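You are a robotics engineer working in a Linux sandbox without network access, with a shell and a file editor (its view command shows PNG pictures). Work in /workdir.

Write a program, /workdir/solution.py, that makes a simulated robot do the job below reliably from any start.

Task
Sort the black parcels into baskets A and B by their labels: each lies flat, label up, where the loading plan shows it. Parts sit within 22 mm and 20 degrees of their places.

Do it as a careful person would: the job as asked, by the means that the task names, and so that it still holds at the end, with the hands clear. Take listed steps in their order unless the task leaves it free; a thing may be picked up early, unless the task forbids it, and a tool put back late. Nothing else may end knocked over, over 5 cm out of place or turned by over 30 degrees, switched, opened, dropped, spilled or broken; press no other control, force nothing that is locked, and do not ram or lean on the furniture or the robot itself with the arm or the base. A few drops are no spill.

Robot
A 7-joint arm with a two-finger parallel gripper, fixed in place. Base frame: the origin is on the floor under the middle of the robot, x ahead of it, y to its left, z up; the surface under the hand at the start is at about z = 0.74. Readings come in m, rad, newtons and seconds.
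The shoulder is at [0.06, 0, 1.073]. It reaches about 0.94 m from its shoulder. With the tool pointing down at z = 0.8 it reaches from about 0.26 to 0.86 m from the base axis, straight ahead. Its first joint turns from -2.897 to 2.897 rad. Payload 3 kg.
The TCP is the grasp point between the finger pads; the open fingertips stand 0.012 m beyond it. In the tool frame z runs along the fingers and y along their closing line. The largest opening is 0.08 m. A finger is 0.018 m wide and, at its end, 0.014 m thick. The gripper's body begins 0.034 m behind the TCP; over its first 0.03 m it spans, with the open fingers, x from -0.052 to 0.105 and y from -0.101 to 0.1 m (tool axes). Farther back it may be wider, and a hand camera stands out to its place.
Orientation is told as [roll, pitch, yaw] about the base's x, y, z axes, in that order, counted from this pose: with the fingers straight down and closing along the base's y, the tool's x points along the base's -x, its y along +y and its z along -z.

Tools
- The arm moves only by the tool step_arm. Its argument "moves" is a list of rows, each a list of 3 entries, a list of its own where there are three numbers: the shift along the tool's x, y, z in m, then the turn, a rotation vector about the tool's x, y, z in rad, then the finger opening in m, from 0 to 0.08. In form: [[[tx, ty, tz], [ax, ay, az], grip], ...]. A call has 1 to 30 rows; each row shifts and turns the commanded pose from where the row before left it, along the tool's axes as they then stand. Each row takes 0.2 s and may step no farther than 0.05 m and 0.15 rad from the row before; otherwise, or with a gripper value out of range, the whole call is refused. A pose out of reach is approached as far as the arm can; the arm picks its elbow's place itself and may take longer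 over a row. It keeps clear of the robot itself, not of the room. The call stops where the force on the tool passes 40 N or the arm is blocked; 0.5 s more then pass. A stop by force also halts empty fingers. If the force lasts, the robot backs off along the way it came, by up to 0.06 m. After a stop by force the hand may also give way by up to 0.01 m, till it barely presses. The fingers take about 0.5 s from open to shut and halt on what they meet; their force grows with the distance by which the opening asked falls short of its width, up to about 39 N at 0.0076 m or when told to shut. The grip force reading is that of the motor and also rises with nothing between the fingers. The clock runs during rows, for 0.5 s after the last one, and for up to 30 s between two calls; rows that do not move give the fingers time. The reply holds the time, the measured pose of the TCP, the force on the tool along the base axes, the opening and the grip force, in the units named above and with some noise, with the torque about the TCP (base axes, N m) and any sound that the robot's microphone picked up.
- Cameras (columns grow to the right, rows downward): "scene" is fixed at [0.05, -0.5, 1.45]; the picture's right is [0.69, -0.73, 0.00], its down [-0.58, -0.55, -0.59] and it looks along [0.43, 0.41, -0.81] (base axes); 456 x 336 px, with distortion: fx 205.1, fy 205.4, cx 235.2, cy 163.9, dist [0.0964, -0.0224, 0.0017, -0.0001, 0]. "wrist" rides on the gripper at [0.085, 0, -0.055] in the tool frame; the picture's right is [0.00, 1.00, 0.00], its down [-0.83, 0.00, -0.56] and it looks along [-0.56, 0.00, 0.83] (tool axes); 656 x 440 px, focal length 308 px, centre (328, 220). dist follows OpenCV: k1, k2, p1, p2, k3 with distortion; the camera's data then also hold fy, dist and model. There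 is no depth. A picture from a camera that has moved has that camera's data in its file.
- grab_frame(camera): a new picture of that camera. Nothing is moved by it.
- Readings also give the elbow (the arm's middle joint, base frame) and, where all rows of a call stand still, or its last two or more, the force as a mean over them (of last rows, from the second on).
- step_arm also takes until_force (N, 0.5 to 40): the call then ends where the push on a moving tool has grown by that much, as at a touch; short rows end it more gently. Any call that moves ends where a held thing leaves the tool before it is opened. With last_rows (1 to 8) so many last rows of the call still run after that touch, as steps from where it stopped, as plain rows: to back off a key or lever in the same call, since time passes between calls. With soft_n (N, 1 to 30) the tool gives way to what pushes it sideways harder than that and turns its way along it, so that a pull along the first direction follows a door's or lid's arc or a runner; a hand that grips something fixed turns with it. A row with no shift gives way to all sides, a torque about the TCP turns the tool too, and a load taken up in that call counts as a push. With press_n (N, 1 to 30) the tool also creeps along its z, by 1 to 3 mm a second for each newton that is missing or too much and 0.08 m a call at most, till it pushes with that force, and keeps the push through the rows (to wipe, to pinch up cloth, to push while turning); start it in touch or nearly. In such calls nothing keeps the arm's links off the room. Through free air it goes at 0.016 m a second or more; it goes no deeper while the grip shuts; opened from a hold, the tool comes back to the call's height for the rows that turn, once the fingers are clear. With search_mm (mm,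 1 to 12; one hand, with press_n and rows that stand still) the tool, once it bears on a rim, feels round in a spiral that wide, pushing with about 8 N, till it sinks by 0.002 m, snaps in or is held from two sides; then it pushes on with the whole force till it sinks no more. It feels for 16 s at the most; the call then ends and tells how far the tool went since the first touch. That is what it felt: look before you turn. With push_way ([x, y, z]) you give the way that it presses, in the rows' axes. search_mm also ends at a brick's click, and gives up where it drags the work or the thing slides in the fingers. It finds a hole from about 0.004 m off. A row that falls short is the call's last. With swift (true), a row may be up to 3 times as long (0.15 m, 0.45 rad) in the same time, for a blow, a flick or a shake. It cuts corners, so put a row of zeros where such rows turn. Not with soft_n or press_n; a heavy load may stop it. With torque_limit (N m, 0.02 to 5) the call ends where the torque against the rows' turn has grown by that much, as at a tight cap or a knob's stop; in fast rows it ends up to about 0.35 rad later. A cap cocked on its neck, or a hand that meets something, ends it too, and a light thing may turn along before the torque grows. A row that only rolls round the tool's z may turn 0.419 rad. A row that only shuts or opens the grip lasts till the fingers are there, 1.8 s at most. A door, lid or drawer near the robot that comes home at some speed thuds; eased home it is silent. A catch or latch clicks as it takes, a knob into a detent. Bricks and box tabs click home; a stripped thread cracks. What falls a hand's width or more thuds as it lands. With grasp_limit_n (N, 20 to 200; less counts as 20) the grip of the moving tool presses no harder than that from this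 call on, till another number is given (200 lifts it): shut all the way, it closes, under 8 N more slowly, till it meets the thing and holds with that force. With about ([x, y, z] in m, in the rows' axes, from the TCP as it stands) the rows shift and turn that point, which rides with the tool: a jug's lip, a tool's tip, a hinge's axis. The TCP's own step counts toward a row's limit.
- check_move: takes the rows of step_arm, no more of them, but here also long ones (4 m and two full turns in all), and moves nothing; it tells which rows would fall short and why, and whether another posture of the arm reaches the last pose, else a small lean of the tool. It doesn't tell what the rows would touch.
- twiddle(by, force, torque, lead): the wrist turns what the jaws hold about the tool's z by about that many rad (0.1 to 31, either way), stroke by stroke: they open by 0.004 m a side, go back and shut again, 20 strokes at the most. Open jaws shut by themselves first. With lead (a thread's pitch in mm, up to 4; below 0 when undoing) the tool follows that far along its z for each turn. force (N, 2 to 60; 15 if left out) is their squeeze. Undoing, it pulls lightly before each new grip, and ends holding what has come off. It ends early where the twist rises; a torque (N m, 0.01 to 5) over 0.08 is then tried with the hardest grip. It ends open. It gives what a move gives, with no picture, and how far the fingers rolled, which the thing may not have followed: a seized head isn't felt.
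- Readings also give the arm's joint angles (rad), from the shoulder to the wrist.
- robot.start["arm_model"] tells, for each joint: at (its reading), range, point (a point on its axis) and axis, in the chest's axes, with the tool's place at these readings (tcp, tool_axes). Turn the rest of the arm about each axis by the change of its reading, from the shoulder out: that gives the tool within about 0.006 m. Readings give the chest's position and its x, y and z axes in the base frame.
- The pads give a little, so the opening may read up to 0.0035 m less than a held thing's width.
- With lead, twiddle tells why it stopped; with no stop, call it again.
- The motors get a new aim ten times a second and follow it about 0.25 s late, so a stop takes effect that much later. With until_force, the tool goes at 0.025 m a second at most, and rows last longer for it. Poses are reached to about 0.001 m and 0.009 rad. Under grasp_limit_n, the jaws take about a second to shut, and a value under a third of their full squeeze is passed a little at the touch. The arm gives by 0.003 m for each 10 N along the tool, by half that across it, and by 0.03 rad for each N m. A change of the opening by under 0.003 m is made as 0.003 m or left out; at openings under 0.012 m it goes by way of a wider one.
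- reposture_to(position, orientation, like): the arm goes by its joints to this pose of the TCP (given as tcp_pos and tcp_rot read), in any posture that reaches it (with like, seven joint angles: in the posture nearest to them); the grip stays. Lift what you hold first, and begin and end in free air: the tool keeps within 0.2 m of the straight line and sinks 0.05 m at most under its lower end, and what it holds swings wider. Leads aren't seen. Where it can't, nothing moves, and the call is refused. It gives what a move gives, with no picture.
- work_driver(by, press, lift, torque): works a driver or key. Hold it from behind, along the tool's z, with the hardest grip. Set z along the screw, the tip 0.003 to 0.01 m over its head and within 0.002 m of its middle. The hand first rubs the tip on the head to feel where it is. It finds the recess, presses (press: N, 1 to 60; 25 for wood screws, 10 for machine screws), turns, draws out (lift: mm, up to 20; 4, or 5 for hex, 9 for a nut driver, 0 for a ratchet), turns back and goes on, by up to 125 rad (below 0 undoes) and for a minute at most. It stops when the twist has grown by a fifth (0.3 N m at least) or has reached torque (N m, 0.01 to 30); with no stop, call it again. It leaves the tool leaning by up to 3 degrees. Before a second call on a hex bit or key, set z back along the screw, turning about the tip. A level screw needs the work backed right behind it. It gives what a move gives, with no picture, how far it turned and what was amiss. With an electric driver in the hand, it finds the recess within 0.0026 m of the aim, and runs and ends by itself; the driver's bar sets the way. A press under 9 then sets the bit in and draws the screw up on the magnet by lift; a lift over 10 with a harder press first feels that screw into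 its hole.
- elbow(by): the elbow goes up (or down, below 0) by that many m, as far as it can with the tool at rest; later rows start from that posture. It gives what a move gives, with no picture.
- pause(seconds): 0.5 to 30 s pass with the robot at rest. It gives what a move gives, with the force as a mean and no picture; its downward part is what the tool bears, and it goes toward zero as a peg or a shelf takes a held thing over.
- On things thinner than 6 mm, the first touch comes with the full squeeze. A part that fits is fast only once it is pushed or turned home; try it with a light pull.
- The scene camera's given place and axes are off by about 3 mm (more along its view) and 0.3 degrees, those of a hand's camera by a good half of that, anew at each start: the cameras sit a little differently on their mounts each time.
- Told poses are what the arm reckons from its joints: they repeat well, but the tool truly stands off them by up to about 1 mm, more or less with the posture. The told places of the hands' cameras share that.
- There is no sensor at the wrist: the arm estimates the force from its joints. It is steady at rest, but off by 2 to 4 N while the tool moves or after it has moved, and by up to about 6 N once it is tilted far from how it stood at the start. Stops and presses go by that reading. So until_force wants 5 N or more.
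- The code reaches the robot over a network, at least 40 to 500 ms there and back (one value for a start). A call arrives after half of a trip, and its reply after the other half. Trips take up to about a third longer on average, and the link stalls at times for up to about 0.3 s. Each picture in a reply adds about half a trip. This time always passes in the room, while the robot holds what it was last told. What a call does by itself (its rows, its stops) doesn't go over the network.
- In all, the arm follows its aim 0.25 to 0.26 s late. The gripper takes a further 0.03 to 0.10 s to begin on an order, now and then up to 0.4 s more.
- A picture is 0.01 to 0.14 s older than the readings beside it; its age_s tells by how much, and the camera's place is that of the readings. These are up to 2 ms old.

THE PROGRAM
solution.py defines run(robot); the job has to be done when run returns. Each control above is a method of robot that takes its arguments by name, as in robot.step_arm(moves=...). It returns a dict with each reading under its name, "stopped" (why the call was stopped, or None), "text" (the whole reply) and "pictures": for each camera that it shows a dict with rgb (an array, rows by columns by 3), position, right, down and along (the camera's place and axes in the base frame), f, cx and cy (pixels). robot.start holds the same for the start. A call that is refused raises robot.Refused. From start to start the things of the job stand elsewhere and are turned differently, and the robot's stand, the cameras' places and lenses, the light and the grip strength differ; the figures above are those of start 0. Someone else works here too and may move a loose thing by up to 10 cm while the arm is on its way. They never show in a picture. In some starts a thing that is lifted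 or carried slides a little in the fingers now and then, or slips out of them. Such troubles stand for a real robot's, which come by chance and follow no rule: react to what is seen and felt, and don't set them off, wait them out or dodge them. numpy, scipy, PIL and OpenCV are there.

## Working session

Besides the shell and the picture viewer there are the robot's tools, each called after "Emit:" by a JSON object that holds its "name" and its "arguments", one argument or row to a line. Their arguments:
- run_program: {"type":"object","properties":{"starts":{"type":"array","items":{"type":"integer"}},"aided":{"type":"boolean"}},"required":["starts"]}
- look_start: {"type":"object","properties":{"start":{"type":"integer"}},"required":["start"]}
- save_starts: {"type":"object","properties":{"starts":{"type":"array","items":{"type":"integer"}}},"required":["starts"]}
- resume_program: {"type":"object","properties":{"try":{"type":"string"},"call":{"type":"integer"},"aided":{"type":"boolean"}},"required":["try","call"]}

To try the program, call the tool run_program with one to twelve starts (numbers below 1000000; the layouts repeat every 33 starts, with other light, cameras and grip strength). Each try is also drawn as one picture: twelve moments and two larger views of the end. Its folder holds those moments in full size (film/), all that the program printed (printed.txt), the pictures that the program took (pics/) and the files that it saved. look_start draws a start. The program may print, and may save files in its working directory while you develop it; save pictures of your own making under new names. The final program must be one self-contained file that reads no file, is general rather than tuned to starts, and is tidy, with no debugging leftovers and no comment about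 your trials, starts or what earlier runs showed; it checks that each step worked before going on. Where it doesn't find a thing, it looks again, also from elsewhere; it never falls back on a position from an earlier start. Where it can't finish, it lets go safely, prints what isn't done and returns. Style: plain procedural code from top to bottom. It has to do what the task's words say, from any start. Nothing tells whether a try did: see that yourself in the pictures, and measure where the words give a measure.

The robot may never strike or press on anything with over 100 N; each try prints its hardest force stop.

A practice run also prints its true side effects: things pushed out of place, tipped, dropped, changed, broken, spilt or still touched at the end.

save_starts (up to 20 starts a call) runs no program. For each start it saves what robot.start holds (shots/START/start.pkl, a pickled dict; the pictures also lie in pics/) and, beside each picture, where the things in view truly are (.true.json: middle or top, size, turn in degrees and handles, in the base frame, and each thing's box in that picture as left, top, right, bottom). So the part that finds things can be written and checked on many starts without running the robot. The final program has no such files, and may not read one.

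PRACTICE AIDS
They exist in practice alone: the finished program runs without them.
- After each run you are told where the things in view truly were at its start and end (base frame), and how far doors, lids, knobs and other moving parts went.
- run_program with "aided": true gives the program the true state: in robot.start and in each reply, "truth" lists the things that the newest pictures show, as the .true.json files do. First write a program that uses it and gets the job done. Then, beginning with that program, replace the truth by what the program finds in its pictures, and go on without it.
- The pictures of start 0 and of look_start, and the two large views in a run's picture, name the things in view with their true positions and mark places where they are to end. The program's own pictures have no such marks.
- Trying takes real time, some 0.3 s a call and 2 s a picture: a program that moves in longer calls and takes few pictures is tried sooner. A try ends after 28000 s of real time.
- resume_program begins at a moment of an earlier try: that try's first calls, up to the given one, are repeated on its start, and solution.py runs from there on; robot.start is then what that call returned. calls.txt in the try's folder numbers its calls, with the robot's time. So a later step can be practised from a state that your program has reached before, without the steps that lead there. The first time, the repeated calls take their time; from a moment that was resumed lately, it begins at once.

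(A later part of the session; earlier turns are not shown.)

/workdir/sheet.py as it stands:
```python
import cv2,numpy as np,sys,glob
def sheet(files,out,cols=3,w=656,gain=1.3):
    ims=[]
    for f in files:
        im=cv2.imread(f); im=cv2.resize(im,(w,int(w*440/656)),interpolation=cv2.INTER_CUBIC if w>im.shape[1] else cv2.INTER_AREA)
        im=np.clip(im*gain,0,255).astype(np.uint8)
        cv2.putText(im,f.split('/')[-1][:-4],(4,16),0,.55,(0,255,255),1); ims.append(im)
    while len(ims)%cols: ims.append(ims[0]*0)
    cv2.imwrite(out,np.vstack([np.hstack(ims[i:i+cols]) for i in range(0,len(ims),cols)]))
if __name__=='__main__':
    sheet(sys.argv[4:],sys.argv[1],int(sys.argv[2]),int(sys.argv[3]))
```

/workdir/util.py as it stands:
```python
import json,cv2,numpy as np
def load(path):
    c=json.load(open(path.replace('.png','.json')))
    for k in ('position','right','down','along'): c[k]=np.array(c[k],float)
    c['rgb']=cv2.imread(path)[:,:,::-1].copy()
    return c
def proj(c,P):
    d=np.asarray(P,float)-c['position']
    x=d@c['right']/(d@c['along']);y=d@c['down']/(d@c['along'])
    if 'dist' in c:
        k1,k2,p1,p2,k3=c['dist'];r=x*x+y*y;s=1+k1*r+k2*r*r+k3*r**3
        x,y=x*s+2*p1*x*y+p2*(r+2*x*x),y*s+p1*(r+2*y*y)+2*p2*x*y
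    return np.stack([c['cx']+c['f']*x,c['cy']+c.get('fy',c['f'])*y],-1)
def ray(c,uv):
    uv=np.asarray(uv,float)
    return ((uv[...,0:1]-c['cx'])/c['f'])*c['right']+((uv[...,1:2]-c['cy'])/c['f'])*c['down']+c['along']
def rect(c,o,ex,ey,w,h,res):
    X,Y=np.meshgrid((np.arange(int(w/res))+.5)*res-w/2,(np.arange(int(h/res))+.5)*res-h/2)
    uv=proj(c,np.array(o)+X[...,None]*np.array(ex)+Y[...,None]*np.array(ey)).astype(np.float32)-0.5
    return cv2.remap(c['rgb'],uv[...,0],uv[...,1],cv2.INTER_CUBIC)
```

Emit:
{"name": "run_program", "arguments": {
  "starts": [0,3,6,9],
  "aided": true
}}

```text
start 0: the program ran to its end; ended at 36 s after 26 calls; force stops 0; side effects: none; picture: runs/008_start0/film.png
truly, at the start (base frame, m): 
truly, at the end (base frame, m): 
[ 0.49091278 -0.07318176] 0.9391909241676331
short [ 0.601 -0.561  0.971] -14.060809075832367 10 0.048 None [-0.553, 1.204, -0.635, 0.466, 0.482, 1.693, -0.649]

start 3: the program ran to its end; ended at 39 s after 36 calls; force stops 0; side effects: none; picture: runs/008_start3/film.png
truly, at the start (base frame, m): route parcel middle [0.748, 0.073, 0.752], turned 97.0 degrees; route parcel middle [0.14, 0.541, 0.756], turned -39.0 degrees; route parcel middle [0.604, 0.105, 0.753], turned 17.0 degrees; route parcel middle [0.063, 0.752, 0.754], turned 65.0 degrees; route parcel middle [0.633, -0.06, 0.751], turned -107.0 degrees; route parcel middle [0.248, 0.728, 0.755], turned 1.0 degrees; route parcel middle [0.769, 0.301, 0.757], turned 38.0 degrees; route parcel middle [-0.007, 0.558, 0.755], turned 3.0 degrees; route parcel middle [0.05, 0.464, 0.754], turned -5.0 degrees; route parcel middle [0.689, 0.21, 0.75], turned 52.0 degrees; route parcel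 middle [0.087, 0.654, 0.753], turned 80.0 degrees; route parcel middle [0.197, 0.626, 0.755], turned -73.0 degrees; route parcel middle [0.535, 0.033, 0.752], turned 122.0 degrees; double basket middle [0.375, 0.332, 0.785], turned -45.0 degrees; loading plan middle [0.631, 0.585, 0.873], turned -46.0 degrees
truly, at the end (base frame, m): route parcel middle [0.748, 0.073, 0.752], turned 97.0 degrees; route parcel middle [0.14, 0.541, 0.756], turned -39.0 degrees; route parcel middle [0.604, 0.105, 0.753], turned 17.0 degrees; route parcel middle [0.063, 0.752, 0.754], turned 65.0 degrees; route parcel middle [0.633, -0.06, 0.751], turned -107.0 degrees; route parcel middle [0.248, 0.728, 0.755], turned 1.0 degrees; route parcel middle [0.769, 0.301, 0.757], turned 38.0 degrees; route parcel middle [-0.007, 0.558, 0.755], turned 3.0 degrees; route parcel middle [0.05, 0.464, 0.754], turned -5.0 degrees; route parcel middle [0.689, 0.21, 0.75], turned 52.0 degrees; route parcel middle [0.087, 0.654, 0.753], turned 80.0 degrees; route parcel middle [0.197, 0.626, 0.755], turned -73.0 degrees; route parcel middle [0.535, 0.033, 0.752], turned 122.0 degrees; double basket middle [0.375, 0.332, 0.785], turned -45.0 degrees; loading plan middle [0.631, 0.585, 0.873], turned -46.0 degrees
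truly, parts that move: brown mailer right inner wall turns from 90 (shut) to 0 (open) degrees: 0 at the start, 0 to 0 on the way, 0 at the end
[0.37375015 0.32625   ] 45.0

start 6: the program crashed; ended at 37 s after 27 calls; force stops 0; side effects: none; picture: runs/008_start6/film.png
truly, at the start (base frame, m): route parcel middle [0.768, 0.3, 0.752], turned 151.0 degrees; route parcel middle [0.021, 0.631, 0.756], turned -12.0 degrees; route parcel middle [0.525, 0.21, 0.753], turned 40.0 degrees; route parcel middle [0.052, 0.815, 0.754], turned 7.0 degrees; route parcel middle [0.621, 0.092, 0.751], turned -176.0 degrees; route parcel middle [0.226, 0.771, 0.755], turned -64.0 degrees; route parcel middle [0.595, 0.326, 0.757], turned 34.0 degrees; route parcel middle [-0.183, 0.67, 0.755], turned 102.0 degrees; route parcel middle [-0.071, 0.605, 0.754], turned -38.0 degrees; route parcel middle [0.635, 0.237, 0.75], turned 132.0 degrees; route parcel middle [-0.083, 0.749, 0.753], turned 12.0 degrees; route parcel middle [0.106, 0.725, 0.755], turned -66.0 degrees; route parcel middle [0.462, 0.123, 0.752], turned 44.0 degrees
truly, at the end (base frame, m): route parcel middle [0.768, 0.3, 0.752], turned 151.0 degrees; route parcel middle [0.021, 0.631, 0.756], turned -12.0 degrees; route parcel middle [0.525, 0.21, 0.753], turned 40.0 degrees; route parcel middle [0.052, 0.815, 0.754], turned 7.0 degrees; route parcel middle [0.621, 0.092, 0.751], turned -176.0 degrees; route parcel middle [0.226, 0.771, 0.755], turned -64.0 degrees; route parcel middle [0.595, 0.326, 0.757], turned 34.0 degrees; route parcel middle [-0.183, 0.67, 0.755], turned 102.0 degrees; route parcel middle [-0.071, 0.605, 0.754], turned -38.0 degrees; route parcel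 middle [0.635, 0.237, 0.75], turned 132.0 degrees; route parcel middle [-0.083, 0.749, 0.753], turned 12.0 degrees; route parcel middle [0.106, 0.725, 0.755], turned -66.0 degrees; double basket middle [0.269, 0.438, 0.785], turned -45.0 degrees; loading plan middle [0.546, 0.633, 0.873], turned -36.0 degrees; label feeder middle [-0.162, 0.899, 0.777], turned -45.0 degrees; route label middle [-0.191, 0.87, 0.815], turned -45.0 degrees
[0.26625015 0.43625   ] 45.0
short [0.177 0.814 0.971] 45.0 10 0.076 None [1.237, 1.129, 0.328, 0.538, -0.183, 1.663, 0.621]
short [-0.008  0.854  0.971] 60.0 10 0.225 None [1.285, 1.161, 0.302, 0.475, -0.171, 1.679, 0.616]
Traceback (most recent call last):
  File "solution.py", line 55, in run
    cam_at(W(sg*x,y,z),a+sg*yaw,t); snap('side')
    ~~~~~~^^^^^^^^^^^^^^^^^^^^^^^^
  File "solution.py", line 28, in cam_at
    def cam_at(c,yaw,tilt): go(np.array(c)-ori(yaw,tilt)@[0.085,0,-0.055],yaw,tilt)
                            ~~^^^^^^^^^^^^^^^^^^^^^^^^^^^^^^^^^^^^^^^^^^^^^^^^^^^^^
  File "solution.py", line 21, in go
    for i in range(0,len(rows),30): r=S['robot'].step_arm(moves=rows[i:i+30])
                                      ~~~~~~~~~~~~~~~~~~~^^^^^^^^^^^^^^^^^^^^
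Refused: row 1 steps farther than a row can; nothing moved

start 9: the program ran to its end; ended at 48 s after 36 calls; force stops 0; side effects: none; picture: runs/008_start9/film.png
truly, at the start (base frame, m): route parcel middle [0.587, -0.423, 0.752], turned -108.0 degrees; route parcel middle [0.43, 0.348, 0.756], turned 51.0 degrees; route parcel middle [0.562, -0.326, 0.753], turned -14.0 degrees; route parcel middle [0.603, 0.493, 0.754], turned -10.0 degrees; route parcel middle [0.337, -0.421, 0.751], turned -104.0 degrees; route parcel middle [0.764, 0.303, 0.755], turned -48.0 degrees; route parcel middle [0.666, -0.296, 0.757], turned -101.0 degrees; route parcel middle [0.334, 0.515, 0.755], turned -19.0 degrees; route parcel middle [0.326, 0.318, 0.754], turned 132.0 degrees; route parcel middle [0.488, -0.457, 0.75], turned 127.0 degrees; route parcel middle [0.459, 0.472, 0.753], turned -15.0 degrees; route parcel middle [0.627, 0.319, 0.755], turned -150.0 degrees; route parcel middle [0.304, -0.283, 0.752], turned 105.0 degrees
truly, at the end (base frame, m): route parcel middle [0.43, 0.348, 0.756], turned 51.0 degrees; route parcel middle [0.603, 0.493, 0.754], turned -10.0 degrees; route parcel middle [0.337, -0.421, 0.751], turned -104.0 degrees; route parcel middle [0.764, 0.303, 0.755], turned -48.0 degrees; route parcel middle [0.334, 0.515, 0.755], turned -19.0 degrees; route parcel middle [0.326, 0.318, 0.754], turned 132.0 degrees; route parcel middle [0.459, 0.472, 0.753], turned -15.0 degrees; route parcel middle [0.627, 0.319, 0.755], turned -150.0 degrees; route parcel middle [0.304, -0.283, 0.752], turned 105.0 degrees; double basket middle [0.45, 0.02, 0.785], turned -90.0 degrees; loading plan middle [0.782, 0.012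, 0.873], turned -86.0 degrees
truly, parts that move: brown mailer right inner wall turns from 90 (shut) to 0 (open) degrees: 0 at the start, 0 to 0 on the way, 0 at the end
[0.44642334 0.0192569 ] 0.9240454435348511
```

```bash
cd /workdir; ls runs runs/*start3; tail -n 5 runs/0{08,09,10,11}*/printed.txt | cut -c1-200
```

```text
runs:
001_start0
003_start2
004_start2
005_start2
006_start2
007_start2
008_start0
008_start3
008_start6
008_start9

runs/008_start3:
calls.txt
data.pkl
film
film.png
pics
printed.txt
solution.py
==> runs/008_start0/printed.txt <==
[ 0.49091278 -0.07318176] 0.9391909241676331
short [ 0.601 -0.561  0.971] -14.060809075832367 10 0.048 None [-0.553, 1.204, -0.635, 0.466, 0.482, 1.693, -0.649]

==> runs/008_start3/printed.txt <==
[0.37375015 0.32625   ] 45.0

==> runs/008_start6/printed.txt <==
           ~~~~~~~~~~~~^^
Refused: row 1 steps farther than a row can; nothing moved

==> runs/008_start9/printed.txt <==
[0.44642334 0.0192569 ] 0.9240454435348511tail: cannot open 'runs/009*/printed.txt' for reading: No such file or directory
tail: cannot open 'runs/010*/printed.txt' for reading: No such file or directory
tail: cannot open 'runs/011*/printed.txt' for reading: No such file or directory
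```

```bash
cd /workdir; ls; ls runs/008_start9/pics | tr '\n' ' '; python3 sheet.py v/a.png 4 500 $(ls runs/008_start9/pics/*wrist.png | sed -n 2,17p)
```

```text
collect.py
data
exp_base.py
pics
runs
sheet.py
shots
solution.py
start0
t_basket0.py
util.py
v
000_scene.json 000_scene.png 000_wrist.json 000_wrist.png 002_wrist.json 002_wrist.png 004_wrist.json 004_wrist.png 007_wrist.json 007_wrist.png 009_wrist.json 009_wrist.png 011_wrist.json 011_wrist.png 014_wrist.json 014_wrist.png 016_wrist.json 016_wrist.png 018_wrist.json 018_wrist.png 021_wrist.json 021_wrist.png 023_wrist.json 023_wrist.png 028_wrist.json 028_wrist.png 031_wrist.json 031_wrist.png 033_wrist.json 033_wrist.png 035_wrist.json 035_wrist.png 038_wrist.json 038_wrist.png 040_wrist.json 040_wrist.png 
```

View /workdir/v/a.png

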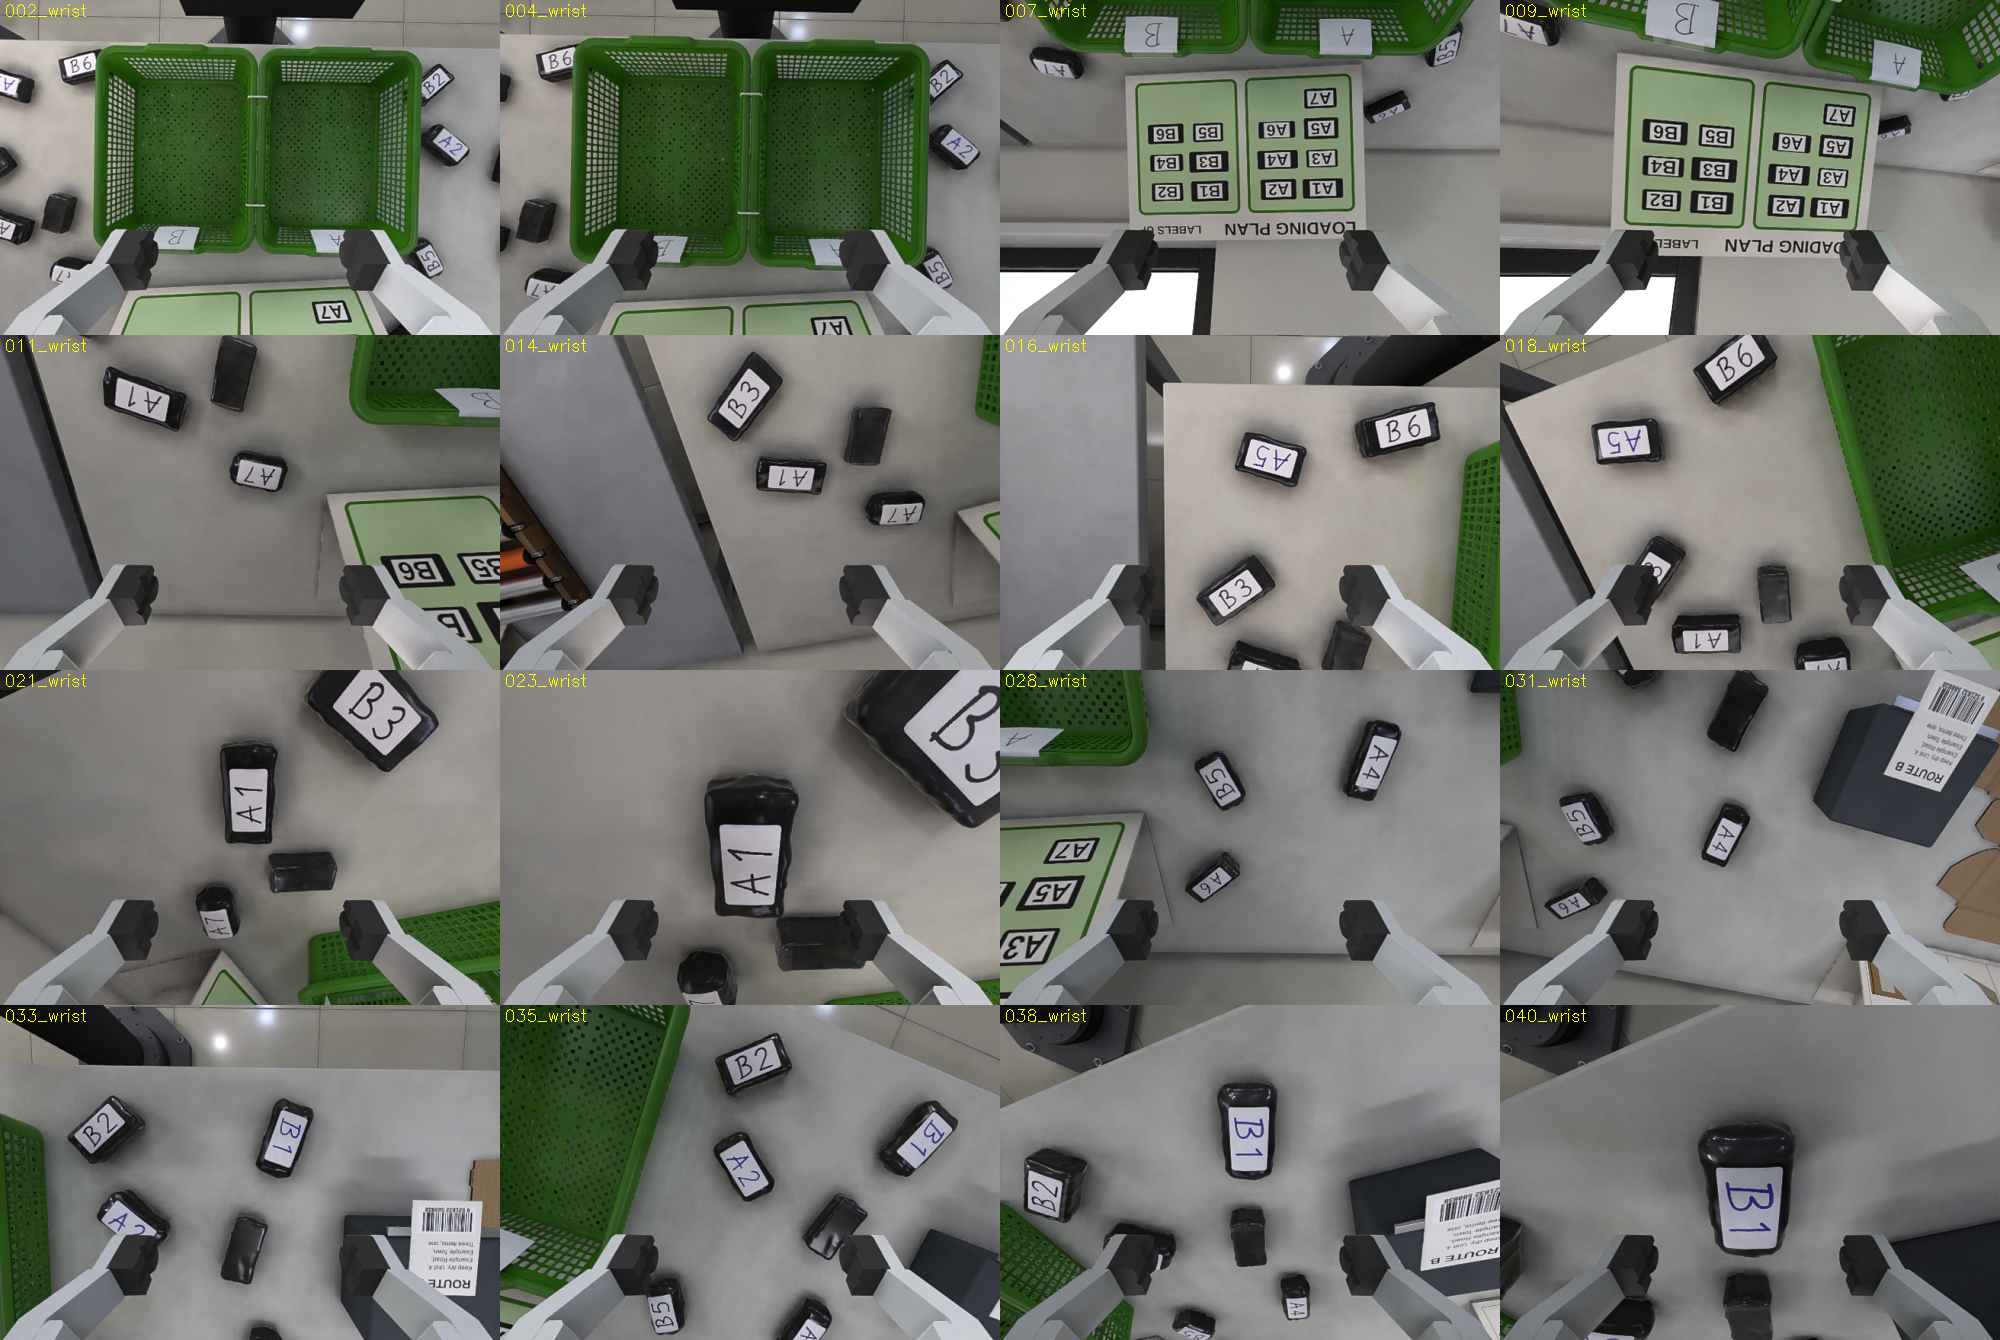

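```bash
cd /workdir; cat > t_meas.py <<'EOF'
from util import *
import pickle
D=pickle.load(open('runs/008_start9/data.pkl','rb'))['log']
T={}
for e in D:
    for t in e['truth']: T[(t['name'],tuple(t['size']))]=t
print([(k,v['centre']) for k,v in T.items() if 'parcel' not in k[0]])
ims=[]
order=[(.084,.042,.023),(.076,.044,.032),(.066,.038,.025),(.086,.04,.028),(.072,.045,.021),(.078,.036,.029),(.068,.042,.034),(.082,.044,.03),(.07,.04,.027),(.086,.045,.021),(.074,.037,.026),(.066,.041,.031),(.08,.043,.024)]
for sz in order:
    t=T[('route parcel',sz)]; c=np.array(t['centre'])+[0,0,sz[2]/2]; a=np.radians(t['yaw'])
    best=None
    for e in D:
        cam=e['cam']; d=c-cam['position']; uv=proj(cam,c)
        if d@cam['along']<0 or not(60<uv[0]<600 and 50<uv[1]<270): continue
        s=-d[2]/np.linalg.norm(d)**1.6
        if best is None or s>best[0]: best=(s,cam)
    im=rect(best[1],c,[np.cos(a),np.sin(a),0],[np.sin(a),-np.cos(a),0],.1,.06,.00025)
    im=np.clip(im*1.4,0,255).astype(np.uint8)
    cv2.rectangle(im,(int(200-sz[0]*2000),int(120-sz[1]*2000)),(int(200+sz[0]*2000),int(120+sz[1]*2000)),(255,0,0),1)
    cv2.drawMarker(im,(200,120),(255,0,0))
    ims.append(im)
ims+= [ims[0]*0]*2
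top=np.vstack([np.hstack(ims[i:i+5]) for i in range(0,15,5)])
b=rect(D[1]['cam'],[.45,.02,.826],[0,-1,0],[-1,0,0],.5,.33,.00025)
b=np.clip(b*1.6,0,255).astype(np.uint8)[660:]
for x in (-.2425,-.0025,.0025,.2425,-.2275,.2275): cv2.line(b,(int(1000+x*4000),0),(int(1000+x*4000),660),(255,0,0),1)
for y in (.15,.154,.139): cv2.line(b,(0,int(y*4000)),(2000,int(y*4000)),(255,0,0),1)
cv2.imwrite('v/a.png',np.vstack([top,b[:,:2000]])[:,:,::-1])
for e in D: print(e['tag'],e['cam']['rgb'][405:420,90:110].mean((0,1)).round(), np.median(e['cam']['rgb'].max(2)))
EOF
python3 t_meas.py
```

```text
Traceback (most recent call last):
  File "/workdir/t_meas.py", line 6, in <module>
    for t in e['truth']: T[(t['name'],tuple(t['size']))]=t
                                            ~^^^^^^^^
KeyError: 'size'
```

View /workdir/v/a.png

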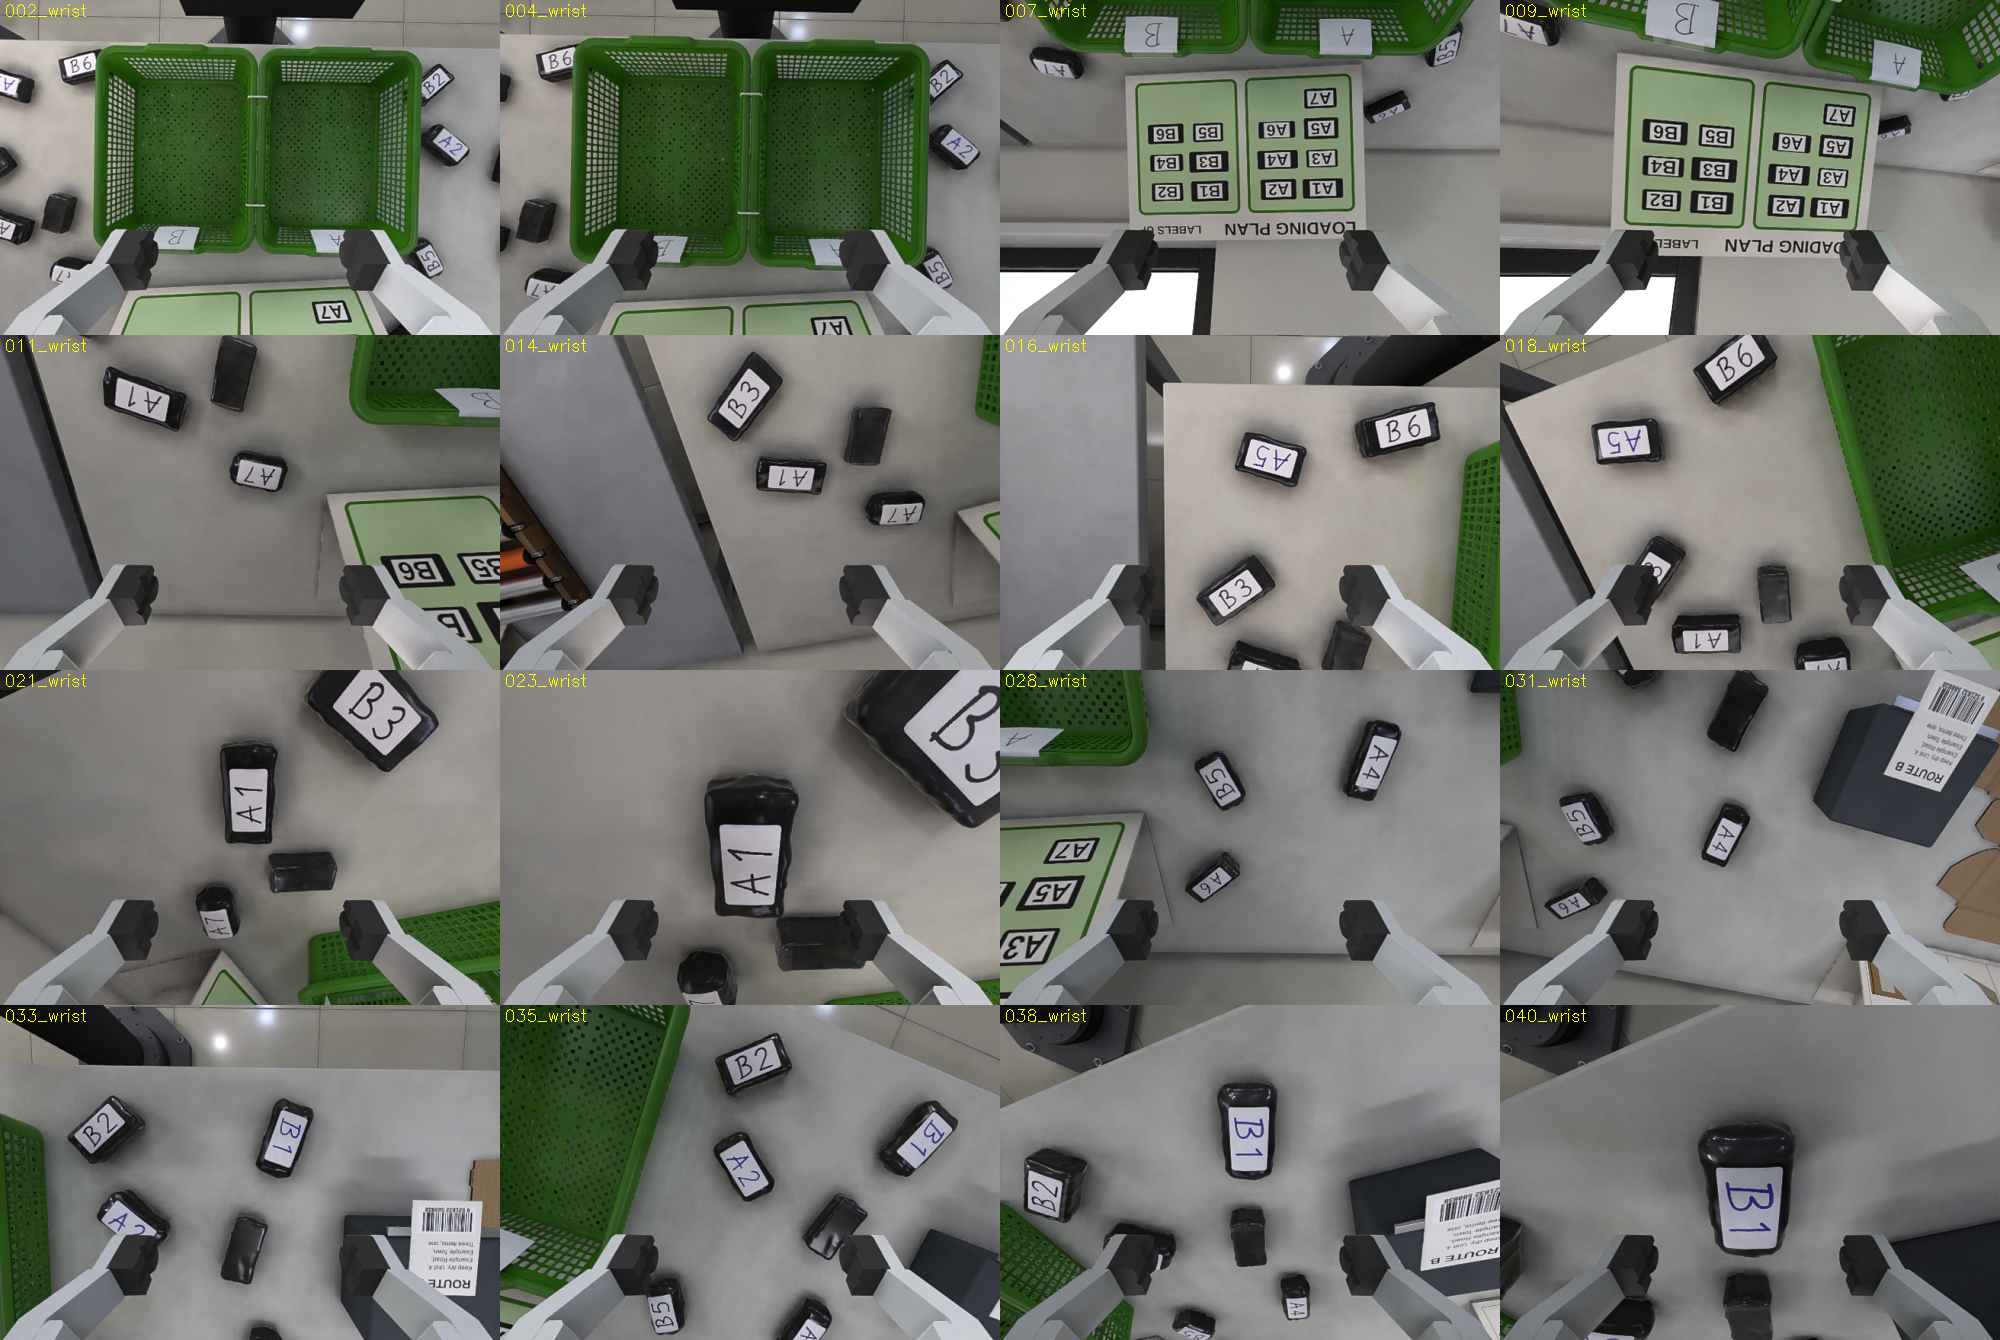

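```bash
cd /workdir; sed -i "s/tuple(t\['size'\]))\]=t/tuple(t.get('size',())))]=t/; s/v\['centre'\]) for k/v.get('centre')) for k/" t_meas.py; python3 t_meas.py
```

```text
[(('double basket', (0.485, 0.308, 0.089)), [0.45, 0.02, 0.785]), (('loading plan', (0.42, 0.193, 0.265)), [0.782, 0.012, 0.873]), (('steel roller', (0.028, 0.028, 0.149)), [0.656, -0.86, 0.764]), (('brake roller', (0.028, 0.028, 0.149)), [0.61, -0.86, 0.764]), (('label feeder', (0.12, 0.118, 0.075)), [0.471, 0.65, 0.777]), (('route label', (0.06, 0.085, 0.0)), [0.431, 0.65, 0.815]), (('brown mailer right inner wall', ()), [0.403, 0.768, 0.741])]
basket [79. 82. 86.] 93.0
basket [67. 71. 73.] 72.0
plan [74. 74. 72.] 103.0
plan [84. 85. 85.] 109.0
side [71. 71. 70.] 92.0
side [96. 95. 94.] 92.0
side [77. 80. 82.] 115.0
side [66. 69. 68.] 100.0
above [83. 84. 85.] 93.0
close [89. 91. 92.] 101.0
side [67. 70. 72.] 95.0
side [71. 72. 74.] 94.0
side [77. 80. 85.] 101.0
side [76. 78. 81.] 91.0
above [71. 72. 72.] 103.0
close [60. 61. 61.] 89.0
```

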